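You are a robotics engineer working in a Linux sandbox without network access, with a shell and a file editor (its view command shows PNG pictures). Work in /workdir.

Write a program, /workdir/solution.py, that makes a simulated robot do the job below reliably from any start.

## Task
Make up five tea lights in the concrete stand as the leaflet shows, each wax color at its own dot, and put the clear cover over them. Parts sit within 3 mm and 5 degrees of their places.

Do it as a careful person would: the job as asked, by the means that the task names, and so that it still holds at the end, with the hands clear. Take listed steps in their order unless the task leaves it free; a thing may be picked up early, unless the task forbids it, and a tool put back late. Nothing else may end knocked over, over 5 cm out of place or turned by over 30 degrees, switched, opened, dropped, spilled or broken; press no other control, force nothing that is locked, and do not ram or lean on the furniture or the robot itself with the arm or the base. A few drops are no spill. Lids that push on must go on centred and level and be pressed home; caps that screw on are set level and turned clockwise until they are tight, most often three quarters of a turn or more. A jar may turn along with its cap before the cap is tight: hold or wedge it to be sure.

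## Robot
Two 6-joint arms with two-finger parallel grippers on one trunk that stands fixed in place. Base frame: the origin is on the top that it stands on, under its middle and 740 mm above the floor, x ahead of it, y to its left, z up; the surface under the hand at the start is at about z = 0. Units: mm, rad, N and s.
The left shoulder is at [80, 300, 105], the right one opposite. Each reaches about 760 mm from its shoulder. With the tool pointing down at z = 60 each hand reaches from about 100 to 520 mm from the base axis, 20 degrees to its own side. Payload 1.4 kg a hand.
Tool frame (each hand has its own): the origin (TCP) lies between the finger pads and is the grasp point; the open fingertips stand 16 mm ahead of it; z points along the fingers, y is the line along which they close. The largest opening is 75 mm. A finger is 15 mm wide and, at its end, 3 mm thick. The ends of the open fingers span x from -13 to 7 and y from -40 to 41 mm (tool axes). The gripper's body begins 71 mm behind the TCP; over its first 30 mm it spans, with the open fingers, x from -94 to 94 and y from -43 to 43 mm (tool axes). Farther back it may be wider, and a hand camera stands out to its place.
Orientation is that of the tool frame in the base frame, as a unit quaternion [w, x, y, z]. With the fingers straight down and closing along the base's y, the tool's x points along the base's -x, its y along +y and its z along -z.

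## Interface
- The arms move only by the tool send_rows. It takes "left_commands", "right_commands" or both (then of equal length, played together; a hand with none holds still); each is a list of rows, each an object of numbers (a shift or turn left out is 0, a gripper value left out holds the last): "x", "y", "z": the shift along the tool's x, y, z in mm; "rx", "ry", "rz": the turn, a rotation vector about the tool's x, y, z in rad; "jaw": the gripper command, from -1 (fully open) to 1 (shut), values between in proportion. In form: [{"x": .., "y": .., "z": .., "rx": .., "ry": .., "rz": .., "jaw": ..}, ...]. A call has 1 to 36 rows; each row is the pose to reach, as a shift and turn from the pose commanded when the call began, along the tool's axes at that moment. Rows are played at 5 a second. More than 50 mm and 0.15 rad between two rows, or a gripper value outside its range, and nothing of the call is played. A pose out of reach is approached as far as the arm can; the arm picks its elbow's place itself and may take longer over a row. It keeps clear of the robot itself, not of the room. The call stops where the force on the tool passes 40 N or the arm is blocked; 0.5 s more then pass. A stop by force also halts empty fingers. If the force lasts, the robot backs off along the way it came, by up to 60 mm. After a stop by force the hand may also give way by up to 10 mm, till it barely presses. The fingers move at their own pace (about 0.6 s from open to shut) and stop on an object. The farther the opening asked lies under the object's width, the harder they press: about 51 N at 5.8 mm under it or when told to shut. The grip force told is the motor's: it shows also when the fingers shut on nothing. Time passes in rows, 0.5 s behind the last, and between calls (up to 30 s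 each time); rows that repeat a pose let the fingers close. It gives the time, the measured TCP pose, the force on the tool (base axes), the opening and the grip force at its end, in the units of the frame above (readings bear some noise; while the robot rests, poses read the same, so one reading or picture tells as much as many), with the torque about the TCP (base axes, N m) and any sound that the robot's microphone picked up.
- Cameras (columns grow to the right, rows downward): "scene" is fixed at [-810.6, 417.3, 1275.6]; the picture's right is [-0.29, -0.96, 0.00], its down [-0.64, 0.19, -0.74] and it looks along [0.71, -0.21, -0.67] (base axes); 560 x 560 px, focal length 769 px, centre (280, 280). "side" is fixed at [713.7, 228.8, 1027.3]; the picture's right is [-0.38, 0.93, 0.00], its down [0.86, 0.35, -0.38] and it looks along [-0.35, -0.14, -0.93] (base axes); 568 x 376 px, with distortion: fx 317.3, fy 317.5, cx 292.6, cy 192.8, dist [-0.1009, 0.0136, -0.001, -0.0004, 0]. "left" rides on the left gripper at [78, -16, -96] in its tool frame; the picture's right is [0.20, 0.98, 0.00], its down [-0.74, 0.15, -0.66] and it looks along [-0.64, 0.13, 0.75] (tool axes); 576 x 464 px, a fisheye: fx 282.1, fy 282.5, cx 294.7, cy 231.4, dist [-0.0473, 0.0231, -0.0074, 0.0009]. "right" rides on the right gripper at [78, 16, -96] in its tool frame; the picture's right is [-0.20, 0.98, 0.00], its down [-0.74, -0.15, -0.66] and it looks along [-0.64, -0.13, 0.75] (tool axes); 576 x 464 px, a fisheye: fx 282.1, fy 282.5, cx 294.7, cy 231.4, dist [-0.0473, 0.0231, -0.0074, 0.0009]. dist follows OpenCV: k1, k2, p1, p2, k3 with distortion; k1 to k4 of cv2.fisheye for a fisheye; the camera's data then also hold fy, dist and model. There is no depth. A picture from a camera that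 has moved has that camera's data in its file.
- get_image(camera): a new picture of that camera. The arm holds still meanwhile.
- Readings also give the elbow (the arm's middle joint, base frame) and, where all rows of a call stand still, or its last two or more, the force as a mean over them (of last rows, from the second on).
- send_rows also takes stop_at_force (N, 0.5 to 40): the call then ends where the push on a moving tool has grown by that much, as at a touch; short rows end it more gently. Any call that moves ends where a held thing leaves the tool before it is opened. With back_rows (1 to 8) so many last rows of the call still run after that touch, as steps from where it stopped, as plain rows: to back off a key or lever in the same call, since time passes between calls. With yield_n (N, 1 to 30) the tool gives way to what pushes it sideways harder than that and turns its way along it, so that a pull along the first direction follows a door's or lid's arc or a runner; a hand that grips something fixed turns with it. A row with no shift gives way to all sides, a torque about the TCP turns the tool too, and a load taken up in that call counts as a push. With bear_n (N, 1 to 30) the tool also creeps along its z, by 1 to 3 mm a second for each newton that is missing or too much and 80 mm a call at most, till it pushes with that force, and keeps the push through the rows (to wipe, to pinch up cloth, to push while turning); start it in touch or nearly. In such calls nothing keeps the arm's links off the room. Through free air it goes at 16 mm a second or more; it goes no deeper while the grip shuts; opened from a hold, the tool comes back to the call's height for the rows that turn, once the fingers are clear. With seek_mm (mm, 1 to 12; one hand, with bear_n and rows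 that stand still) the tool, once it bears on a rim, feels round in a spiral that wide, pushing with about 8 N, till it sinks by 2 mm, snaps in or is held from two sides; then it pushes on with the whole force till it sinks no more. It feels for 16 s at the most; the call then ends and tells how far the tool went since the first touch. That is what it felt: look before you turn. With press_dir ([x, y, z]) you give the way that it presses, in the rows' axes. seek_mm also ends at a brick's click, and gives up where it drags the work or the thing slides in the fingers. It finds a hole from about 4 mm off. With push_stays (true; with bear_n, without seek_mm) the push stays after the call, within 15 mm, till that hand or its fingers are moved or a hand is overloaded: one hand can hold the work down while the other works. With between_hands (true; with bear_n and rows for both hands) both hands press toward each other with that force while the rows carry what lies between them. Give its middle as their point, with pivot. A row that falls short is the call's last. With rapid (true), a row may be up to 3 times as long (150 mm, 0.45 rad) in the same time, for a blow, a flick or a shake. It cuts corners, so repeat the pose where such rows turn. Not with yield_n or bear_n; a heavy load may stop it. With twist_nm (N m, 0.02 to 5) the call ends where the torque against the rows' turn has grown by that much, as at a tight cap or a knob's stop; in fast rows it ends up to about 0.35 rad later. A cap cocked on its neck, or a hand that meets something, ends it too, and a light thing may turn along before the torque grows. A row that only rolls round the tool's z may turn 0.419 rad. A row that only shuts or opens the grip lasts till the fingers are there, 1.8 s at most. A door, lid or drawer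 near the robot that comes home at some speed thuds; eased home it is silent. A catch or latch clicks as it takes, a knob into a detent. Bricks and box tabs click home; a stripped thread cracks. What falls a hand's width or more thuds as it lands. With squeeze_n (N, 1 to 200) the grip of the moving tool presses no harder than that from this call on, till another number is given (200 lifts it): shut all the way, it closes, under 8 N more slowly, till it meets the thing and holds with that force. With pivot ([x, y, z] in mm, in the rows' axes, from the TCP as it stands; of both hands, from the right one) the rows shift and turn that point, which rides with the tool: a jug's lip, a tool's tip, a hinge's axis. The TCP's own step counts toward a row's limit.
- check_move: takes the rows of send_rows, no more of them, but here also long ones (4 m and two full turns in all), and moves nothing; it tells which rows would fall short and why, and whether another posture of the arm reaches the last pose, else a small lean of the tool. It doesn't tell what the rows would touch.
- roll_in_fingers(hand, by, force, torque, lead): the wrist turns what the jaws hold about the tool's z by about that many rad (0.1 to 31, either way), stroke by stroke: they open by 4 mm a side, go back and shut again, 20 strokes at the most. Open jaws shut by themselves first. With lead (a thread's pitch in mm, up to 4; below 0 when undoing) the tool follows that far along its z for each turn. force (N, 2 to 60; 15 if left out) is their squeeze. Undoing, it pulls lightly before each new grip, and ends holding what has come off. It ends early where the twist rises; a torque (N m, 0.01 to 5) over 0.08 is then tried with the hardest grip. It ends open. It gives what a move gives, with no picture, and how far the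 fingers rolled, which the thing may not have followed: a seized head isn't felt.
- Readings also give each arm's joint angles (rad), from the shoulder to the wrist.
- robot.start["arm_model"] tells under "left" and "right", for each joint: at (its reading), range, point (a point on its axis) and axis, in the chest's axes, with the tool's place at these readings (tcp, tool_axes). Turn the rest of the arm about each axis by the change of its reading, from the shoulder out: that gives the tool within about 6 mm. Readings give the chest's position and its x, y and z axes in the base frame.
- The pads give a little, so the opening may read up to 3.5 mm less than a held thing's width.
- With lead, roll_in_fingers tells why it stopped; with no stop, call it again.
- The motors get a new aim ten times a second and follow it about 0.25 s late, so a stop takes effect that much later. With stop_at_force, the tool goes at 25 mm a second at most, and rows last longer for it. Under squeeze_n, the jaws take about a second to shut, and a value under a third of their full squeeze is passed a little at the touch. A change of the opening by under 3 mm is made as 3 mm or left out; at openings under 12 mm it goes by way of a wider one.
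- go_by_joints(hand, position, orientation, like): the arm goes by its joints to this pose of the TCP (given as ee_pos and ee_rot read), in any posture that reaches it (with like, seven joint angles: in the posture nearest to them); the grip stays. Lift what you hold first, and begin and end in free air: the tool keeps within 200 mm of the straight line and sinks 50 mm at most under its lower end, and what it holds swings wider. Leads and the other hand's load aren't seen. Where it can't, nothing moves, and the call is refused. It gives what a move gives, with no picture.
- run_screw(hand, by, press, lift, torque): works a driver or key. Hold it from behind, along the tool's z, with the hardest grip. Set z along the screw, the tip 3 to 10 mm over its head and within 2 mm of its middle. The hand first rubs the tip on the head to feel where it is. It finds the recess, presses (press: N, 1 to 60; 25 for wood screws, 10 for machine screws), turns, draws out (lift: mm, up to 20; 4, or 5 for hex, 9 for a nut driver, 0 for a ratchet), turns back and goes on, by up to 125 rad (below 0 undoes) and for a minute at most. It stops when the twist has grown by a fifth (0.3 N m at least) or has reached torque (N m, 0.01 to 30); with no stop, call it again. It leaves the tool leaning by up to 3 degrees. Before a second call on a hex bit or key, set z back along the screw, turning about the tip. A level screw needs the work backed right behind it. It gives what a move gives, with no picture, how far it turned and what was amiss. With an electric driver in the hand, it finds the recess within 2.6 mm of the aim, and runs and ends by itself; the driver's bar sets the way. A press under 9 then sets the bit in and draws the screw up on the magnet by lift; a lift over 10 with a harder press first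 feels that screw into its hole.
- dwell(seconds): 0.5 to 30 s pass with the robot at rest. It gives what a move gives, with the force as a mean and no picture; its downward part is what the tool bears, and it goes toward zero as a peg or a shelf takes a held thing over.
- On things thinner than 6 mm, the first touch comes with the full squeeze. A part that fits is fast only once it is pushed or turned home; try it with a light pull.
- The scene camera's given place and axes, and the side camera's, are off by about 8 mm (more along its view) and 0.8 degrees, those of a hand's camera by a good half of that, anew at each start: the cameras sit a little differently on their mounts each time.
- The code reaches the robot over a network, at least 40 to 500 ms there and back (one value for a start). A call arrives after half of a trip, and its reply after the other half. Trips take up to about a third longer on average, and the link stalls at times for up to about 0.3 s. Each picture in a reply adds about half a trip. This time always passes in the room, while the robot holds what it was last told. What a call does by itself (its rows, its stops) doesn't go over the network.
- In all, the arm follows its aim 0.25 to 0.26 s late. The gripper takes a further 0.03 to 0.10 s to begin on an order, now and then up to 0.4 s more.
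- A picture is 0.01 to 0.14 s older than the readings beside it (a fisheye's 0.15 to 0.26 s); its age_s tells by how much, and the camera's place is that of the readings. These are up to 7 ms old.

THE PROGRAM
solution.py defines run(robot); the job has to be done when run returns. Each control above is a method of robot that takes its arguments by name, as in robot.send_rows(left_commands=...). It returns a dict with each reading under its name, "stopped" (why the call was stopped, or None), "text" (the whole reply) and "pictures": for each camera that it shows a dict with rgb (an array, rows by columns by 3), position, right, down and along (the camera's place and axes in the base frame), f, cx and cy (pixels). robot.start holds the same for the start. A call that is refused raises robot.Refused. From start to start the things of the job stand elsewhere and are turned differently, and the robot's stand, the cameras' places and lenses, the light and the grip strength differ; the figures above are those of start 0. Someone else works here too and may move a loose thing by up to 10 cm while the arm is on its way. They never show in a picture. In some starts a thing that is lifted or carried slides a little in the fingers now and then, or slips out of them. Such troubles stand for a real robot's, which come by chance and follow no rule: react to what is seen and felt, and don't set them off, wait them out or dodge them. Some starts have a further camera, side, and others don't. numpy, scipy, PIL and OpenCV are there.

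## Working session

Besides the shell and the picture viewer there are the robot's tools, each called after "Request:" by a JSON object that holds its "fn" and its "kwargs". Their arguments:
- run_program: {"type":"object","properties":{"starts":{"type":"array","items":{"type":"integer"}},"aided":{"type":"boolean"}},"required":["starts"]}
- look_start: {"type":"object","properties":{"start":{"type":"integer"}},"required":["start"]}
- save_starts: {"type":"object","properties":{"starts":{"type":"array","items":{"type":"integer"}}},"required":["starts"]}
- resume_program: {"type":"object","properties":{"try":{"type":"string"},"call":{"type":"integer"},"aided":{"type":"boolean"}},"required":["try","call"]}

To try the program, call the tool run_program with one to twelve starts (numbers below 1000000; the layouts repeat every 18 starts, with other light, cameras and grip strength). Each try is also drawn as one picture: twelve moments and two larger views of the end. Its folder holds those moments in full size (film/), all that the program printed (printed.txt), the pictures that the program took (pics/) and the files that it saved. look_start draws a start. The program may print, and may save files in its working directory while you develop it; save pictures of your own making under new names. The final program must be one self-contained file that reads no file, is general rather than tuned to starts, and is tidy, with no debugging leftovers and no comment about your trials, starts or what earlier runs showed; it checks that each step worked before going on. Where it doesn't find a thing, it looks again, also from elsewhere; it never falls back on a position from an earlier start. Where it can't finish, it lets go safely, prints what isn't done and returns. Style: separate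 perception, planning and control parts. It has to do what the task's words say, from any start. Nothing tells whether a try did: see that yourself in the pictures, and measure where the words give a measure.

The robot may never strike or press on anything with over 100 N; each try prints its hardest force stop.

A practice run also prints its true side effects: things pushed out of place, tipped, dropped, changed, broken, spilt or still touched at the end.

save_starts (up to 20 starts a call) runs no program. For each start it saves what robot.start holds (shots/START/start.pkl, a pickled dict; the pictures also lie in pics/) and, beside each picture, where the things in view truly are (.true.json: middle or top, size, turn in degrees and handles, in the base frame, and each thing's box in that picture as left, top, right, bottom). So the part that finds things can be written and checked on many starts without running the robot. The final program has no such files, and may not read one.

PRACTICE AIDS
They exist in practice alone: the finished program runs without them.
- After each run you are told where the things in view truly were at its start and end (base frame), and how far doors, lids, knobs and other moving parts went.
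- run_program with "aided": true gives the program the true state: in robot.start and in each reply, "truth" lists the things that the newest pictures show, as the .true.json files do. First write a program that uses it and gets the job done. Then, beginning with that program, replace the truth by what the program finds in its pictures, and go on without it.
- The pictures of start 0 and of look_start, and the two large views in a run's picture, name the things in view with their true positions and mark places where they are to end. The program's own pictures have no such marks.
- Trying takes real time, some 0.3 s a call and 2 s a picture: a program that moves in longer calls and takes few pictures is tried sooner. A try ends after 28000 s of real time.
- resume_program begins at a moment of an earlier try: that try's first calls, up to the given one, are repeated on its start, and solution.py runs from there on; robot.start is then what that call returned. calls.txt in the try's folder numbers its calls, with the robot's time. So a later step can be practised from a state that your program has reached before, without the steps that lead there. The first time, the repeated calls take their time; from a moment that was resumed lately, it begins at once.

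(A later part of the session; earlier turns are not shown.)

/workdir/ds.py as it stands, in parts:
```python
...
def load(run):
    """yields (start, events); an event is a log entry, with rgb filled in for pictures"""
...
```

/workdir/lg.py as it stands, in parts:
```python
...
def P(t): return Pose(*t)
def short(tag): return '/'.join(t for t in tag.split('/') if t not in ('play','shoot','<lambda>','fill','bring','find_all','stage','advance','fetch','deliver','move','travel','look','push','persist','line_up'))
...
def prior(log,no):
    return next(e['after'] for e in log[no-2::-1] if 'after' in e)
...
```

View /workdir/tmp/m.png

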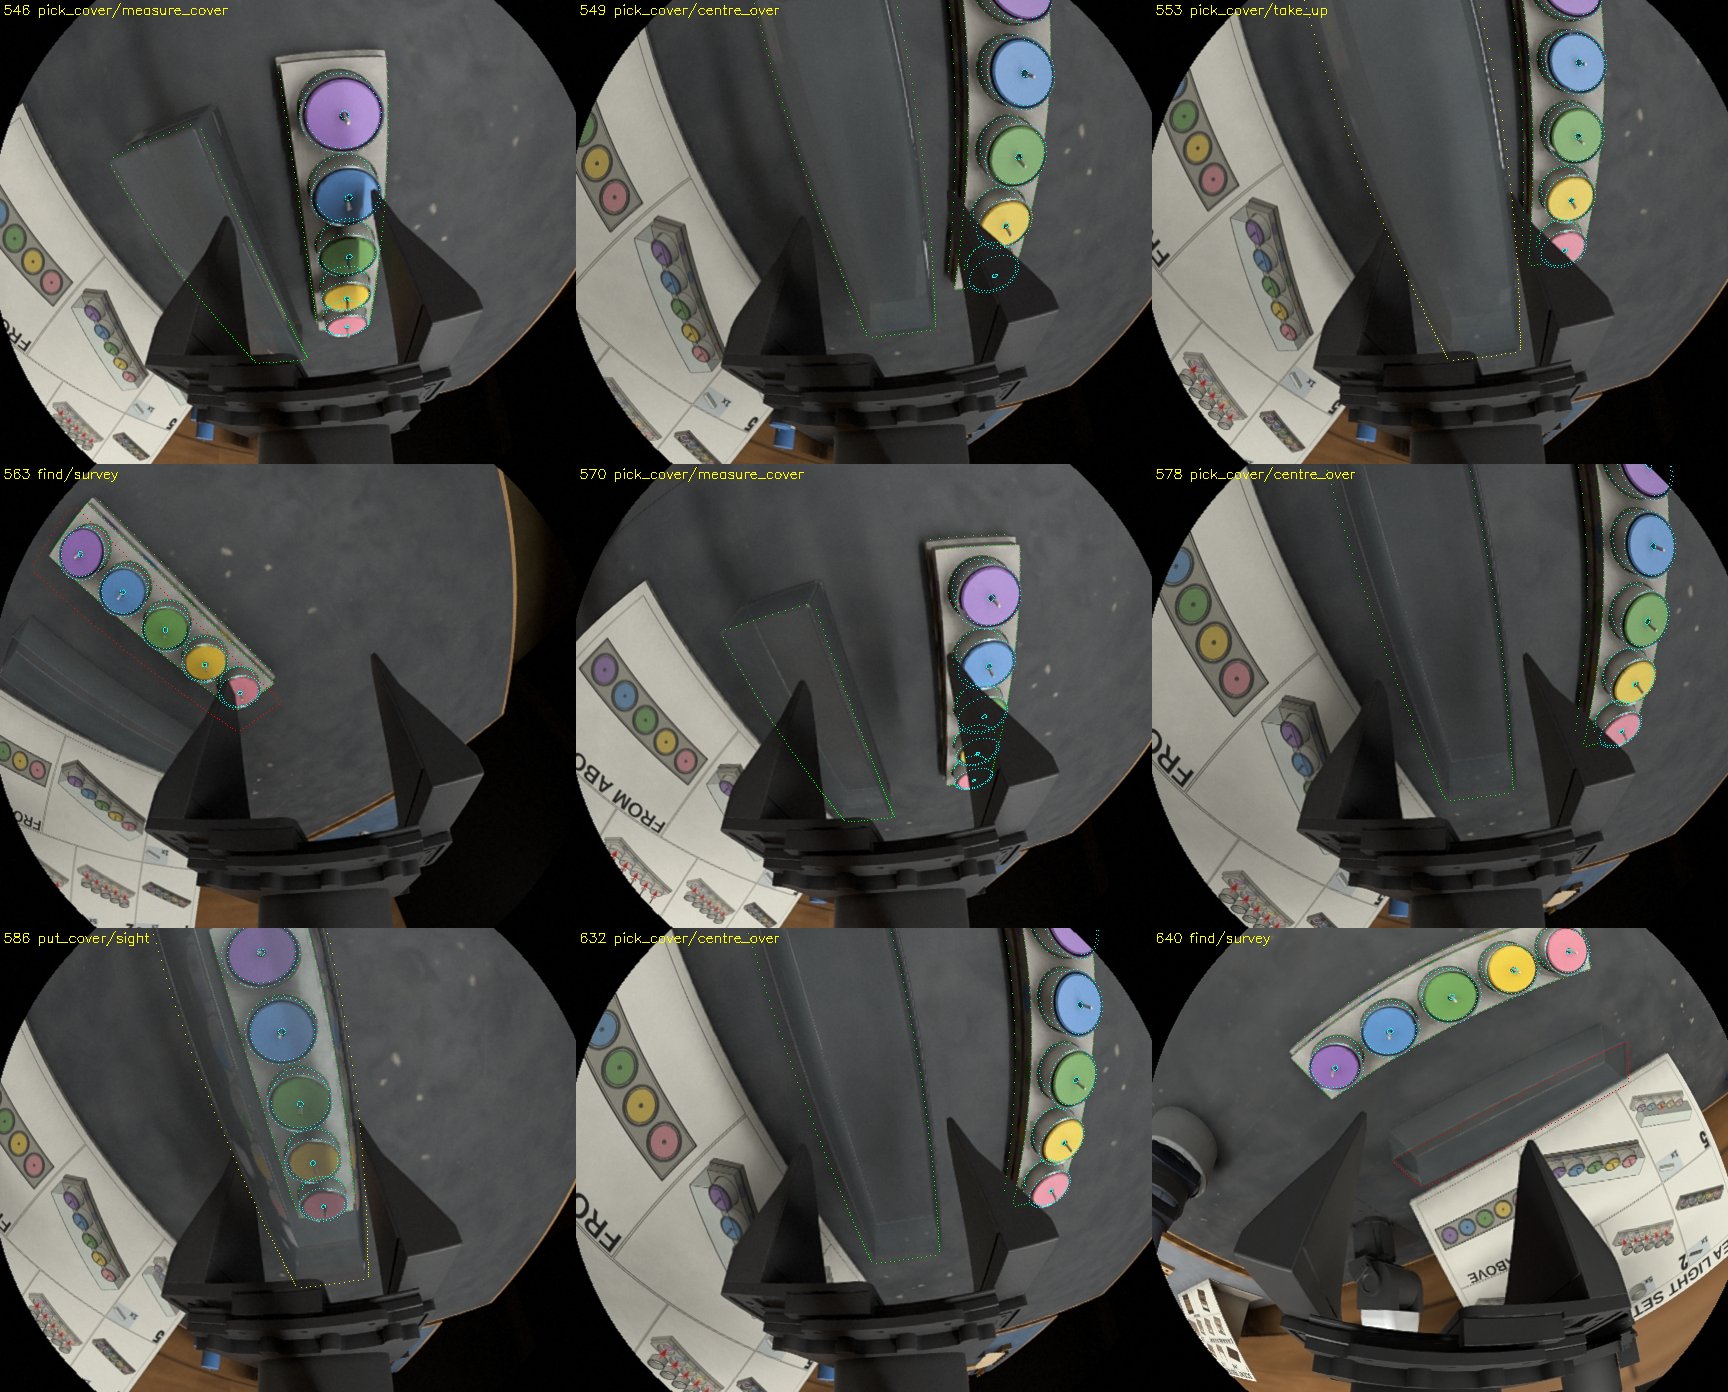

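```bash
cd /workdir && cat > tmp/sl.py <<'E'
import sys,glob,pickle
sys.path.insert(0,'/workdir')
from lg import *
for d in sorted(glob.glob('/workdir/runs/0[23]*_start*')):
    n=int(d.split('/')[-1][:3])
    if n<21: continue
    t=open(d+'/printed.txt').read()
    if 'left the tool' not in t and 'slipped' not in t and "isn't in the fingers" not in t: continue
    try: s,log=load(d)
    except Exception as ex: print(d,ex); continue
    for i,e in enumerate(log):
        st=e['reply'].get('stopped') or ''
        if 'left the tool' in st:
            h='left' if 'left_commands' in e['args'] else 'right'
            B=prior(log,e['no']); T=P(e['after']['tool'][h])
            print(d[-12:],e['no'],B['load'][0] if B['load'] else None,short(e['tag']),T.p.round(0),st[:17],len(e['args'][h+'_commands']))
E
python3 tmp/sl.py; ls runs | awk -F_ '$1>=21' | wc -l
```

```text
021_start102 228 wick put_in/glide [337. 226.  65.] stopped in row 6  13
/021_start90 566 wax pick/take_up/withdraw [432.  94.  82.] stopped in row 8  8
031_start135 410 cover pick_cover/take_up/withdraw [500. 128.  76.] stopped in row 9  10
031_start141 322 wax pick/take_up/withdraw [237. 236.  80.] stopped in row 8  8
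031_start145 387 wax put_in/go [331.  92.  88.] stopped in row 7  23
032_start145 208 cup set_down/put_down/glide [140. -39.  91.] stopped in row 1  15
032_start153 370 wax pick/take_up/withdraw [ 309. -227.   79.] stopped in row 7  8
034_start181 554 cover put_cover/go [315. -56. 105.] stopped in row 10 13
034_start181 635 cover pick_cover/take_up/withdraw [ 326. -180.   91.] stopped in row 7  7
034_start184 472 wax put_in/go [ 313. -127.  120.] stopped in row 10 28
034_start186 359 wax pick/take_up/withdraw [367.  75.  80.] stopped in row 8  8
94
```

```bash
cd /workdir && cat src/s7_control.py
```

```text
from s6_transfers import *  # dev
# ======================================================================================
# Control, part 1: one arm's moves and grip
# ======================================================================================

# Friction leaves each joint up to 0.01 rad off its aim. A small shake that dies away lets it slip home.
SHAKE = np.array([0.008, 0.014, 0.0, 0.0, 0.012, 0.01])
FADE = np.r_[np.arange(1.3, 0.15, -0.1) * np.tile([1.0, -1.0], 6), 0.0]
SETTLING = np.array([0.5, 0.5, 0.5, 0.003, 0.003, 0.003])  # how near its aim the TCP then comes to rest
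SAGGING = np.array([0.3, 0.3, 1.2, 0.002, 0.002, 0.002])  # by how much that rest may differ in another posture
PACE = np.array([45.0, 45.0, 45.0, 0.14, 0.14, 0.14, 0.15, 0.2])  # the most in a row: TCP, shoulder, elbow
EASING = 0.16  # the share of that pace which is gained or lost in a row
MOST_ROWS = 36


class Setback(Exception):
    """A step didn't work."""


def read_pose(reply, hand):
    w, x, y, z = reply[hand + "_ee_rot"]
    return Pose(reply[hand + "_ee_pos"], Rotation.from_quat([x, y, z, w]).as_matrix())


def shake_at(hand, q, sideways):
    """Amplitudes of the shake; those of shoulder, elbow and wrist pitch leave the TCP in its place."""
    origins, _ = link_frames(hand, q)
    levers = (origins[-1] - np.array(origins[:3])) @ turn(2, q[0])
    still = np.cross(levers[:, 0], levers[:, 2])
    amplitudes = SHAKE * sideways
    amplitudes[1:4] = np.clip(SHAKE[1] * still / still[0], -0.035, 0.035)
    return amplitudes


def paced(hand, way, top):
    """Rows along a way that ease off at its ends and corners, so that the soft joints don't swing."""
    between = [pose.nudged(k / 8 * pose.step_to(then)) for pose, then in itertools.pairwise(way) for k in range(8)]
    way = between + way[-1:]
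    steps = np.array([pose.step_to(then) for pose, then in itertools.pairwise(way)])
    efforts = np.c_[steps, np.diff(inverse(hand, batch(way))[:, 1:3], axis=0)] / PACE
    marks = np.r_[0.0, np.cumsum(norm(efforts) + 1e-6)]
    limits = np.r_[0.0, EASING / (norm(np.diff(unit(efforts), axis=0)) + 1e-6), 0.0]
    fine = np.linspace(0.0, marks[-1], 2001)
    speeds = np.minimum(np.sqrt(limits**2 + 2 * EASING * np.abs(fine[1::2, None] - marks)).min(1), top)
    times = np.r_[0.0, np.cumsum(fine[2] / speeds)]
    reached = np.interp(np.linspace(0.0, times[-1], int(times[-1]) + 2)[1:-1], times, fine[::2])
    places = np.interp(reached, marks, np.arange(len(way)))
    return [way[int(place)].nudged(place % 1.0 * steps[int(place)]) for place in places] + [way[-1]] * 2


class Arm:
    """Moves one hand to true poses, through the estimate of its errors."""

    def __init__(self, robot, hand, estimate):
        self.robot, self.hand, self.estimate = robot, hand, estimate
        self.reply = robot.start
        self.aim, self.doubt = self.reading, (8.0 * SETTLING) ** 2  # the pose last commanded, and its variances

    @property
    def reading(self):
        return read_pose(self.reply, self.hand)

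    @property
    def tool(self):
        return self.estimate.tool(self.hand)

    @property
    def opening(self):
        return max(self.reply[self.hand + "_opening"], 0.0)

    @property
    def gripping(self):
        return self.reply[self.hand + "_gripper_force"] > 3.0

    @property
    def looseness(self):
        """How many times less exactly the arm keeps its height at its present reach than near its base."""
        return 1.0 + max(bearing(self.hand, self.reading.p)[1] - 330.0, 0.0) / 80.0

    def play(self, aims, opening=None, **options):
        """Sends poses, in the readings' terms, as rows. Returns why the call was stopped, if it was."""
        for first in range(0, len(aims), MOST_ROWS):
            rows = []
            for aim in aims[first:first + MOST_ROWS]:
                step = self.aim.inverse() @ aim
                rows.append(dict(zip(("x", "y", "z", "rx", "ry", "rz"), np.r_[step.p, to_rotvec(step.R)].tolist())))
                if opening is not None:
                    rows[-1]["jaw"] = float(1.0 - 2.0 * opening / FULL_OPENING)
            try:
                self.reply = self.robot.send_rows(**{self.hand + "_commands": rows}, **options)
            except self.robot.Refused as refusal:
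                return f"refused: {refusal}"
            self.estimate.follow(self.hand, self.reading)
            self.aim = aim
            if self.reply["stopped"] or any("out of reach" in key for key in self.reply):
                self.aim, self.doubt = self.reading, (8.0 * SETTLING) ** 2
            if self.reply["stopped"]:
                return self.reply["stopped"]
        return None

    def short_of(self, aim):
        lag = self.reading.step_to(aim)
        return norm(lag[:3] / [1.0, 1.0, np.sqrt(self.looseness)]) > 14.0 or norm(lag[3:]) > 0.12

    def move(self, aims, opening=None):
        """Plays rows. If the arm falls short of the last one, its aim is taken back so that it doesn't press."""
        stopped = self.play(aims, opening) or (self.short_of(aims[-1]) and "it fell short")
        if self.short_of(self.aim):
            self.play(paced(self.hand, [self.aim, self.reading], 1.0))
        if stopped:
            raise Setback(f"the {self.hand} arm was stopped on its way ({stopped})")

    def travel(self, poses, opening=None, pace=1.0):
        """Follows a route through free air, with a halt halfway if it is too long for one call."""
        aims = paced(self.hand, [self.aim] + [self.estimate.reading_for(self.hand, pose) for pose in poses], pace)
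        if len(aims) > MOST_ROWS and len(poses) > 1:
            self.travel(poses[:len(poses) // 2], opening, pace)
            self.travel(poses[len(poses) // 2:], opening, pace)
        else:
            self.move(aims, opening)
            self.doubt = np.minimum(self.doubt + SAGGING**2, np.maximum(self.doubt, (2.0 * SAGGING) ** 2))

    def push(self, pose, sideways=True):
        """Aims straight at a pose near by, shaking the joints free of their friction. Returns the step asked for."""
        goal = self.estimate.reading_for(self.hand, pose)
        change = self.aim.step_to(goal)
        count = int(max(norm(change[:3]) / 10.0, norm(change[3:]) / 0.05)) + 1
        way = [self.aim.nudged(change * (k + 1) / count) for k in range(count)]
        lead, way = way[:-3], way[-3:] + [goal] * len(FADE)
        amplitudes = shake_at(self.hand, inverse(self.hand, goal), sideways)
        shaken = [forward(self.hand, inverse(self.hand, aim) + share * amplitudes) for aim, share in zip(way, FADE)]
        self.move(lead + shaken)
        self.estimate.shake(self.hand, sideways)
        return change

    def glide(self, pose, sideways=True):
        """Moves exactly to a pose near by. Returns whether it got there, rather than being held up from below."""
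        change = self.push(pose, sideways)
        miss = self.aim.step_to(self.reading)
        scatter = SETTLING * [1.0, 1.0, self.looseness, 1.0, 1.0, 1.0]
        if change[2] < -3.0 and miss[2] > 1.5 + 3.0 * np.sqrt(self.doubt[2] + scatter[2] ** 2):
            return False
        gain = self.doubt / (self.doubt + (scatter * (1.0 if sideways else 2.0)) ** 2)
        self.aim, self.doubt = self.aim.nudged(gain * miss), (1.0 - gain) * self.doubt + (0.25 * SETTLING) ** 2
        return True

    def grip(self, opening, squeeze=200.0, rows=2):
        """Sets the opening, or with None only reads it."""
        self.play([self.aim] * rows, opening, **({} if opening is None else {"squeeze_n": squeeze}))
```

```bash
cd /workdir; for s in 175 176 177; do echo == $s; grep -n "top\|cover" runs/034_start$s/printed.txt | cut -c1-100; done; grep -c "cover isn't seen" runs/03[23]*/printed.txt | grep -v ":0"; diff -r bak/c17pre src | grep -v pyc | head -150
```

```text
== 175
2:#412 Setback: the cover isn't seen where it was.
3:#433 top 2.5 0.0
4:#435 top 2.4 0.0
5:#437 top 2.2 0.5
6:#437 Setback: the cover isn't seen where it was.
7:#450 Setback: the cover isn't seen where it was.
8:#462 Setback: the cover isn't seen where it was.
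9:#483 top 2.6 0.0
10:#485 top 2.9 0.5
== 176
2:#415 Setback: the cover isn't seen where it was.
3:#437 Setback: the cover isn't seen where it was.
4:#459 Setback: the cover isn't seen where it was.
5:#481 Setback: the cover isn't seen where it was.
6:#503 Setback: the cover isn't seen where it was.
7:#528 top 3.8 2.5
8:#530 top 3.8 0.5
== 177
3:#435 Setback: the cover isn't seen where it was.
4:#459 top 3.6 3.0
5:#461 top 3.5 0.0
runs/032_start155/printed.txt:1
diff -r bak/c17pre/s1_geometry.py src/s1_geometry.py
260,261c260,261
<     section = np.max([(local - foot) @ front, (local - rear) @ back, local[..., 2] - top[2], foot[1] - local[..., 1]], 0)
<     return box_distance(np.stack([np.abs(local[..., 0]) - LEAFLET_WIDTH / 2, section], -1))
---
>     beyond = [(local - foot) @ front, (local - rear) @ back, local[..., 2] - top[2], foot[1] - local[..., 1]]
>     return box_distance(np.stack([np.abs(local[..., 0]) - LEAFLET_WIDTH / 2, np.max(beyond, 0)], -1))
diff -r bak/c17pre/s2_pictures.py src/s2_pictures.py
75c75,76
<         body = [[-90, -52, -54], [-90, 52, -54], [8, 70, -58], [20, 90, -110], [30, 0, -190], [20, -90, -110], [8, -70, -58]]
---
>         body = [[-90, -52, -54], [-90, 52, -54], [8, 70, -58], [20, 90, -110], [30, 0, -190],
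>                 [20, -90, -110], [8, -70, -58]]
159c160,161
<         places = grid(np.arange(150.0, 900.0, 30.0), np.arange(-690.0, 700.0, 30.0), np.arange(0.0, 6.2, 0.2)).reshape(-1, 3)
---
>         places = grid(np.arange(150.0, 900.0, 30.0), np.arange(-690.0, 700.0, 30.0), np.arange(0.0, 6.2, 0.2))
>         places = places.reshape(-1, 3)
diff -r bak/c17pre/s3_edges.py src/s3_edges.py
30c30,31
<     return Outline(centre + radius * heading(angles), heading(angles + np.pi / 2), np.full(count, look), np.zeros(count, int))
---
>     points, tangents = centre + radius * heading(angles), heading(angles + np.pi / 2)
>     return Outline(points, tangents, np.full(count, look), np.zeros(count, int))
37c38
<         length = norm(end - start)
---
>         length, along = norm(end - start), unit(end - start)
40,41c41,42
<             points = start + np.outer(inset + (np.arange(count) + 0.5) * (length - 2 * inset) / count, unit(end - start))
<             outline += Outline(points, np.tile(unit(end - start), (count, 1)), np.full(count, look), np.zeros(count, int))
---
>             points = start + np.outer(inset + (np.arange(count) + 0.5) * (length - 2 * inset) / count, along)
>             outline += Outline(points, np.tile(along, (count, 1)), np.full(count, look), np.zeros(count, int))
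62c63,64
<     crossings = outline.points + (eye - outline.points) * (centre[2] - outline.points[:, 2:]) / (eye[2] - outline.points[:, 2:])
---
>     points = outline.points
>     crossings = points + (eye - points) * (centre[2] - points[:, 2:]) / (eye[2] - points[:, 2:])
87c89,90
<     block, ledge, foot = rectangle(BLOCK, HEIGHT["stand"]), rectangle(OUTLINE - 0.3, LEDGE - 0.3), rectangle(OUTLINE, 0.3)
---
>     block, foot = rectangle(BLOCK, HEIGHT["stand"]), rectangle(OUTLINE, 0.3)
>     ledge = rectangle(OUTLINE - 0.3, LEDGE - 0.3)
97c100,101
<             outline += lines([block[k - 1]], [block[k]], BRIGHT, step) + lines([foot[k - 1]], [foot[k]], SHINY, 2 * step)
---
>             outline += lines([block[k - 1]], [block[k]], BRIGHT, step)
>             outline += lines([foot[k - 1]], [foot[k]], SHINY, 2 * step)
110,111c114,116
<     near = [k for k in range(4) if (eye - top[k]) @ unit(np.cross(top[k] - top[k - 1], UP)) > 0.12 * (eye[2] - top[k, 2])]
<     outline = lines(np.roll(top, 1, 0)[near], top[near], BRIGHT, 3.0, 4.0)
---
>     starts = np.roll(top, 1, 0)
>     near = ((eye - top) * unit(np.cross(top - starts, UP))).sum(1) > 0.12 * (eye[2] - HEIGHT["cover"])
>     outline = lines(starts[near], top[near], BRIGHT, 3.0, 4.0)
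170c175
<     """How far along each normal the strongest fitting edge (of shiny things, the outermost) lies, and which are distinct."""
---
>     """How far along each normal the best edge (of shiny things, the outermost) lies, and which are distinct."""
178c183,184
<     crests = (inner >= np.maximum(strength[:, :-2], strength[:, 2:])) & (inner > np.maximum(least, 0.3 * inner.max(1))[:, None])
---
>     strong = inner > np.maximum(least, 0.3 * inner.max(1))[:, None]
>     crests = strong & (inner >= np.maximum(strength[:, :-2], strength[:, 2:]))
205a212
>     weakest = min((group.mean() for group in groups if len(group) > 7), default=0.0)
207c214
<                len(outline) / whole, good.mean(), min((group.mean() for group in groups if len(group) > 7), default=0.0))
---
>                len(outline) / whole, good.mean(), weakest)
diff -r bak/c17pre/s3_find.py src/s3_find.py
46c46,47
<     points = grid(*(np.arange(-half, half, step, dtype=np.float32) + np.float32(middle) for middle in centre[:2]), [height])[:, :, 0]
---
>     steps = np.arange(-half, half, step, dtype=np.float32)
>     points = grid(steps + np.float32(centre[0]), steps + np.float32(centre[1]), [height])[:, :, 0]
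77a79
>     coloured = (saturation > 0.2) & (view.layers[..., 1] > 14.0) & (view.clear > 0)
80c82
<         mask = (np.abs(wrap(hue - value, 360.0)) < 18.0) & (saturation > 0.2) & (view.layers[..., 1] > 14.0) & (view.clear > 0)
---
>         mask = coloured & (np.abs(wrap(hue - value, 360.0)) < 18.0)
113c115,116
<         within, around = (cv2.boxFilter(image, -1, box, normalize=False, borderType=cv2.BORDER_CONSTANT) for box in (inner, outer))
---
>         within, around = (cv2.boxFilter(image, -1, box, normalize=False, borderType=cv2.BORDER_CONSTANT)
>                           for box in (inner, outer))
165c168,169
<             tints.append(np.where(shown, np.clip((tint - np.median(tint[shown] if shown.any() else 0.0)) / 0.04, -0.5, 1.0), np.inf))
---
>             usual = np.median(tint[shown]) if shown.any() else 0.0
>             tints.append(np.where(shown, np.clip((tint - usual) / 0.04, -0.5, 1.0), np.inf))
diff -r bak/c17pre/s4_estimate.py src/s4_estimate.py
10c10,11
< USUAL_ERRORS = DEGREE * np.r_[0.0, 0.35, -0.55, 0.0, 0.0, 0.0, 0.04, 0.15, 0.63, 0.7, 0.12, 0.0, 0.0, 0.0, 0.0, -1.0, [0.0] * 12]
---
> USUAL_ERRORS = DEGREE * np.r_[0.0, 0.35, -0.55, 0.0, 0.0, 0.0, 0.04, 0.15, 0.63, 0.7, 0.12,
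>                               0.0, 0.0, 0.0, 0.0, -1.0, [0.0] * 12]
diff -r bak/c17pre/s5_scene.py src/s5_scene.py
10c10
< WIDEST = {"cup": 18.0, "wick": 20.0, "wax": 45.0, "stand": 36.0, "cover": 20.0}  # how far off a thing is still known again
---
> WIDEST = {"cup": 18.0, "wick": 20.0, "wax": 45.0, "stand": 36.0, "cover": 20.0}  # how far off each is known again
32c32
<         self.stacks = {pocket: [] for pocket in [*range(len(POCKETS)), ON_TOP]}  # the parts in the stand, from the bottom up
---
>         self.stacks = {pocket: [] for pocket in [*range(len(POCKETS)), ON_TOP]}  # what is in the stand, bottom first
38c38,39
<             estimate.sight(hand, None, fit_fingers(View(picture, estimate.camera(hand)), tool, start[hand + "_opening"]))
---
>             fingers = fit_fingers(View(picture, estimate.camera(hand)), tool, start[hand + "_opening"])
>             estimate.sight(hand, None, fingers)
126c127,128
<             pockets = [pockets[k] for row, k in zip(*linear_sum_assignment(-likeness)) if row == 0 and likeness[0, k] > 0.3]
---
>             pairs = zip(*linear_sum_assignment(-likeness))
>             pockets = [pockets[k] for row, k in pairs if row == 0 and likeness[0, k] > 0.3]
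132c134,135
<         cylinders = [(*(thing.place + HEIGHT[thing.kind] * UP), 2.5 if thing.kind == "wick" else RADIUS[thing.kind] + 0.6)
---
>         girth = {"cup": RADIUS["cup"] + 0.6, "wick": 2.5, "wax": RADIUS["wax"] + 0.6}
>         cylinders = [(*(thing.place + HEIGHT[thing.kind] * UP), girth[thing.kind])
134c137,138
<         return np.reshape(cylinders, (-1, 4)), [(thing.pose, HEIGHT[thing.kind]) for thing in things if thing.kind not in RADIUS]
---
>         boxes = [(thing.pose, HEIGHT[thing.kind]) for thing in things if thing.kind not in RADIUS]
>         return np.reshape(cylinders, (-1, 4)), boxes
142c146,147
<                 distances.append(norm(local) - RADIUS[thing.kind] if thing.kind in RADIUS else box_distance(np.abs(local) - OUTLINE))
---
>                 distances.append(norm(local) - RADIUS[thing.kind] if thing.kind in RADIUS
>                                  else box_distance(np.abs(local) - OUTLINE))
148c153,154
<         return [place for place in CELLS[bare] if place[0] > 120.0 and all(bearing(hand, place)[1] > 170.0 for hand in HANDS)]
---
>         return [place for place in CELLS[bare]
>                 if place[0] > 120.0 and all(bearing(hand, place)[1] > 170.0 for hand in HANDS)]
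202c208,209
<         if distance > (240.0 if pose.p[2] and kind in RADIUS else 380.0 if kind == "wick" else 480.0) or not steep_enough:
---
>         farthest = 240.0 if pose.p[2] and kind in RADIUS else 380.0 if kind == "wick" else 480.0
>         if distance > farthest or not steep_enough:
204c211,214
<         least = 0.45 if kind in RADIUS and thing else 0.55 if kind in RADIUS else 0.14 if thing and distance < 220.0 else 0.3
---
>         if kind in RADIUS:
>             least = 0.45 if thing else 0.55
>         else:
>             least = 0.14 if thing and distance < 220.0 else 0.3
```

```bash
cd /workdir && cat src/s3_find.py
```

```text
from s3_edges import *  # dev
# ======================================================================================
# Perception, part 3: where in a picture there may be parts
# ======================================================================================


def hue_of(colours):
    """Hue in degrees and saturation."""
    hsv = cv2.cvtColor(np.asarray(colours, np.float32).reshape(-1, 1, 3), cv2.COLOR_RGB2HSV).reshape(np.shape(colours))
    return hsv[..., 0], hsv[..., 1]


def colour_votes(view, centre, radius):
    """How much a level ring looks like each wax colour, and whether it plainly has one of them.

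    Shade shifts the hues, so it counts little.
    """
    points = circle(centre, radius, BRIGHT, 16).points
    points = points[view.shows(points)]
    if len(points) < 4:
        return np.zeros(len(HUES)), False
    colours = view.colours(view.camera.project(points), view.balanced)
    hue, saturation = hue_of(colours)
    likeness = (saturation[:, None] > 0.17) * np.exp(-(wrap(hue[:, None] - list(HUES.values()), 360.0) / 25.0) ** 2)
    light = np.minimum(colours.max(-1) / (2.0 * view.table_colour.mean()), 1.0)
    return light**2 @ likeness / 16, (likeness > 0.45).mean(0).max() > 0.7


def is_grey(view, points, darkest):
    """Which points look like the table."""
    colours = view.colours(view.camera.project(points), view.balanced) / view.table_colour.mean()
    return (np.ptp(colours, axis=-1) < 0.25 * colours.max(-1)) & (colours.min(-1) > darkest) & (colours.max(-1) < 1.7)


def shows_well(view, camera, points):
    """Where small things would be found, by a camera that has the view's clear parts."""
    local = camera.pose.local(points)
    near = (norm(local) < 370.0) & (camera.pose.p[2] > 0.48 * norm(local)) & (local[..., 2] > 0.0)
    return near & (view.colours(camera.pixels(local), view.well_clear) > 0)


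def overhead(view, height, step, centre=None, half=330.0):
    """A level grid of points, their pixels, and which of them the view shows from well above."""
    eye = view.camera.pose.p
    centre = eye if centre is None else centre
    steps = np.arange(-half, half, step, dtype=np.float32)
    points = grid(steps + np.float32(centre[0]), steps + np.float32(centre[1]), [height])[:, :, 0]
    local = view.camera.pose.local(points)
    pixels = view.camera.pixels(local)
    steep = eye[2] - height > 0.36 * norm(local)
    return points, pixels, steep & (local[..., 2] > 1.0) & (view.colours(pixels, view.clear) > 0)


def peaks(scores, least, apart):
    return (scores > least) & (scores >= cv2.dilate(scores, np.ones((apart, apart), np.uint8)))


def ring_places(view, kind):
    """Places, the likeliest first, where a cup's shiny rim or a wick's bright disc may be.

    Slopes are complex numbers here; squaring them makes rising and falling edges count alike.
    """
    step, height, power, width = (1.6, HEIGHT["cup"], 2, 2.0) if kind == "cup" else (1.1, 0.6, 1, 1.1)
    points, pixels, shown = overhead(view, height, step, half=260 * step)
    brightness = cv2.GaussianBlur(view.colours(pixels, view.layers)[..., 0], (0, 0), 0.75)
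    slopes = np.dstack(np.gradient(brightness)) @ np.array([1.0, 1.0j], np.complex64)
    slopes = (-slopes * shown / (np.abs(slopes) + 0.4 + 0.02 * brightness)) ** power
    offsets = grid(*[np.arange(-16, 17) * step] * 2) @ [1.0, 1.0j]
    ring = np.exp(-((np.abs(offsets) - RADIUS[kind] - 0.3) / width) ** 2)
    ring = ring / ring.sum() * np.exp(1.0j * power * np.angle(offsets))
    scores = cv2.filter2D(slopes.real, -1, ring.real) + cv2.filter2D(slopes.imag, -1, ring.imag)
    best = peaks(scores, 0.34 if kind == "cup" else 0.3, 11)
    return points[best][np.argsort(-scores[best])] * [1, 1, 0]


def wax_places(view):
    """Places of coloured patches that are about as large as a wax blank."""
    hue, saturation = hue_of(cv2.GaussianBlur(view.balanced, (0, 0), 1.0))
    coloured = (saturation > 0.2) & (view.layers[..., 1] > 14.0) & (view.clear > 0)
    places = []
    for value in HUES.values():
        mask = coloured & (np.abs(wrap(hue - value, 360.0)) < 18.0)
        _, _, stats, centres = cv2.connectedComponentsWithStats(mask.astype(np.uint8))
        for area, centre in zip(stats[1:, cv2.CC_STAT_AREA], centres[1:]):
            place = view.camera.on_plane(centre, HEIGHT["wax"] / 2)
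            distance = norm(place - view.camera.pose.p)
            if distance < 480.0 and 14.0 < np.sqrt(area / np.pi) * distance / view.camera.focal[0] < 26.0:
                places.append(at_height(place, 0.0))
    return places


def stem_contrast(view, pose):
    """How much a wick's stem stands out from what is beside it, or None where the view can't tell."""
    stem = pose(np.outer(np.arange(6.0, 29.0, 1.5), UP))
    pixels = view.camera.project(stem)
    off_disc = norm(view.camera.on_plane(pixels, pose.p[2]) - pose.p) > RADIUS["wick"] + 2.0
    chosen = off_disc & view.shows(stem)
    if chosen.sum() < 4:
        return None
    across = unit(pixels[-1] - pixels[0])[::-1] * [-1.0, 1.0]
    width = 1.5 + 2.0 * view.camera.focal[0] / norm(pose.p - view.camera.pose.p)
    offsets = np.arange(-2.0, 2.1, 0.5)[:, None] + [-width, 0.0, width]
    light = view.colours(pixels[chosen] + offsets[..., None, None] * across, view.layers)[..., 0]
    return np.median(light[:, 1] / np.maximum(light[:, 0], light[:, 2]), 1).max() - 1.0


def best_slab(points, evidence, step):
    """Pose and score of the stand-sized rectangle that best stands out in a map of evidence."""
    size = evidence.shape[0]
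    inner, outer = (tuple(int(2 * (half + rim) / step) // 2 * 2 + 1 for half in OUTLINE[::-1]) for rim in (-2.0, 14.0))
    best = (-np.inf, None)
    for yaw in np.arange(0.0, 180.0, 3.0):
        turned = cv2.getRotationMatrix2D((size / 2, size / 2), -yaw, 1.0)
        image = cv2.warpAffine(evidence.astype(np.float32), turned, (size, size))
        within, around = (cv2.boxFilter(image, -1, box, normalize=False, borderType=cv2.BORDER_CONSTANT)
                          for box in (inner, outer))
        scores = within / np.prod(inner) - (around - within) / (np.prod(outer) - np.prod(inner))
        _, score, _, cell = cv2.minMaxLoc(scores)
        if score > best[0]:
            column, row = cv2.invertAffineTransform(turned) @ [*cell, 1.0]
            best = (score, on_table(*(points[0, 0, :2] + step * np.array([row, column])), np.radians(yaw)))
    return best[::-1]


def stand_place(view):
    """The likeliest pose of the pale stand in a view."""
    points, pixels, shown = overhead(view, HEIGHT["stand"] - 2.0, 3.0, half=420.0)
    pale = view.colours(pixels, view.balanced).max(-1) / view.table_colour.mean()
    return best_slab(points, shown * np.clip((pale - 1.45) * 3.0, -1.0, 1.0), 3.0)


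def tint_of(colours):
    return np.log(colours[..., 1:].mean(-1) / colours[..., 0])


def cover_top(view, pose):
    """The pose, shifted across and turned, at which the cover's top best shows from right above, and its score.

    The top is a band that is lighter and more blue-green than what lies beside it.
    """
    smooth = cv2.GaussianBlur(view.rgb, (0, 0), 1.2) + 4.0
    layers = np.dstack([tint_of(smooth) / 0.03, np.log(smooth.mean(-1)) / 0.1])
    across, width, choices = np.arange(-45.0, 45.1, 0.5), 102, []
    for yaw in np.arange(-0.06, 0.061, 0.004):
        tried = pose @ on_table(0.0, 0.0, yaw)
        points = tried(grid(np.arange(-110.0, 111.0, 2.0), across, [HEIGHT["cover"]])[:, :, 0])
        shown = cv2.erode(view.shows(points).astype(np.uint8), np.ones((1, 9), np.uint8))
        rises = 6.0 * gaussian_filter1d(view.colours(view.camera.project(points), layers), 2.0, axis=1, order=1)
        rise = (np.clip(rises, -1.0, 1.0).sum(-1) * shown).sum(0) / np.maximum(shown.sum(0), 30.0)
        scores = rise[:-width] - rise[width:] + np.minimum(rise[:-width], -rise[width:])
        choices.append((tried @ on_table(0.0, across[scores.argmax() + width // 2]), scores.max()))
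    return max(choices, key=lambda choice: choice[1])


def cover_place(views, centre, half):
    """The likeliest pose of the cover, by the blue-green tint that it gives the table in several views.

    A place on its footprint has the tint behind it both at the height of its foot and at that of its top.
    """
    total = weight = 0.0
    for view in views:
        smooth, tints = cv2.GaussianBlur(view.raw.astype(np.float32), (0, 0), 1.5), []
        for height in (3.0, HEIGHT["cover"] - 3.0):
            points, pixels, shown = overhead(view, height, 3.0, centre, half)
            colours = view.colours(pixels, smooth) + 4.0
            tint, light = tint_of(colours), colours.mean(-1) / view.table_colour.mean()
            shown &= (light > 0.5) & (light < 1.8) & (np.ptp(colours, axis=-1) < 0.25 * colours.max(-1))
            usual = np.median(tint[shown]) if shown.any() else 0.0
            tints.append(np.where(shown, np.clip((tint - usual) / 0.04, -0.5, 1.0), np.inf))
        least = np.minimum(*tints)
        sure = np.where(np.isfinite(np.maximum(*tints)) | (least < 0.3), 1.0, 0.3 * np.isfinite(least))
        nearness = sure * (200.0 / norm(points - view.camera.pose.p)) ** 2
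        total, weight = total + nearness * np.minimum(least, 1.0), weight + nearness
    return best_slab(points, total / (weight + 0.1), 3.0) if views else (None, 0.0)
```

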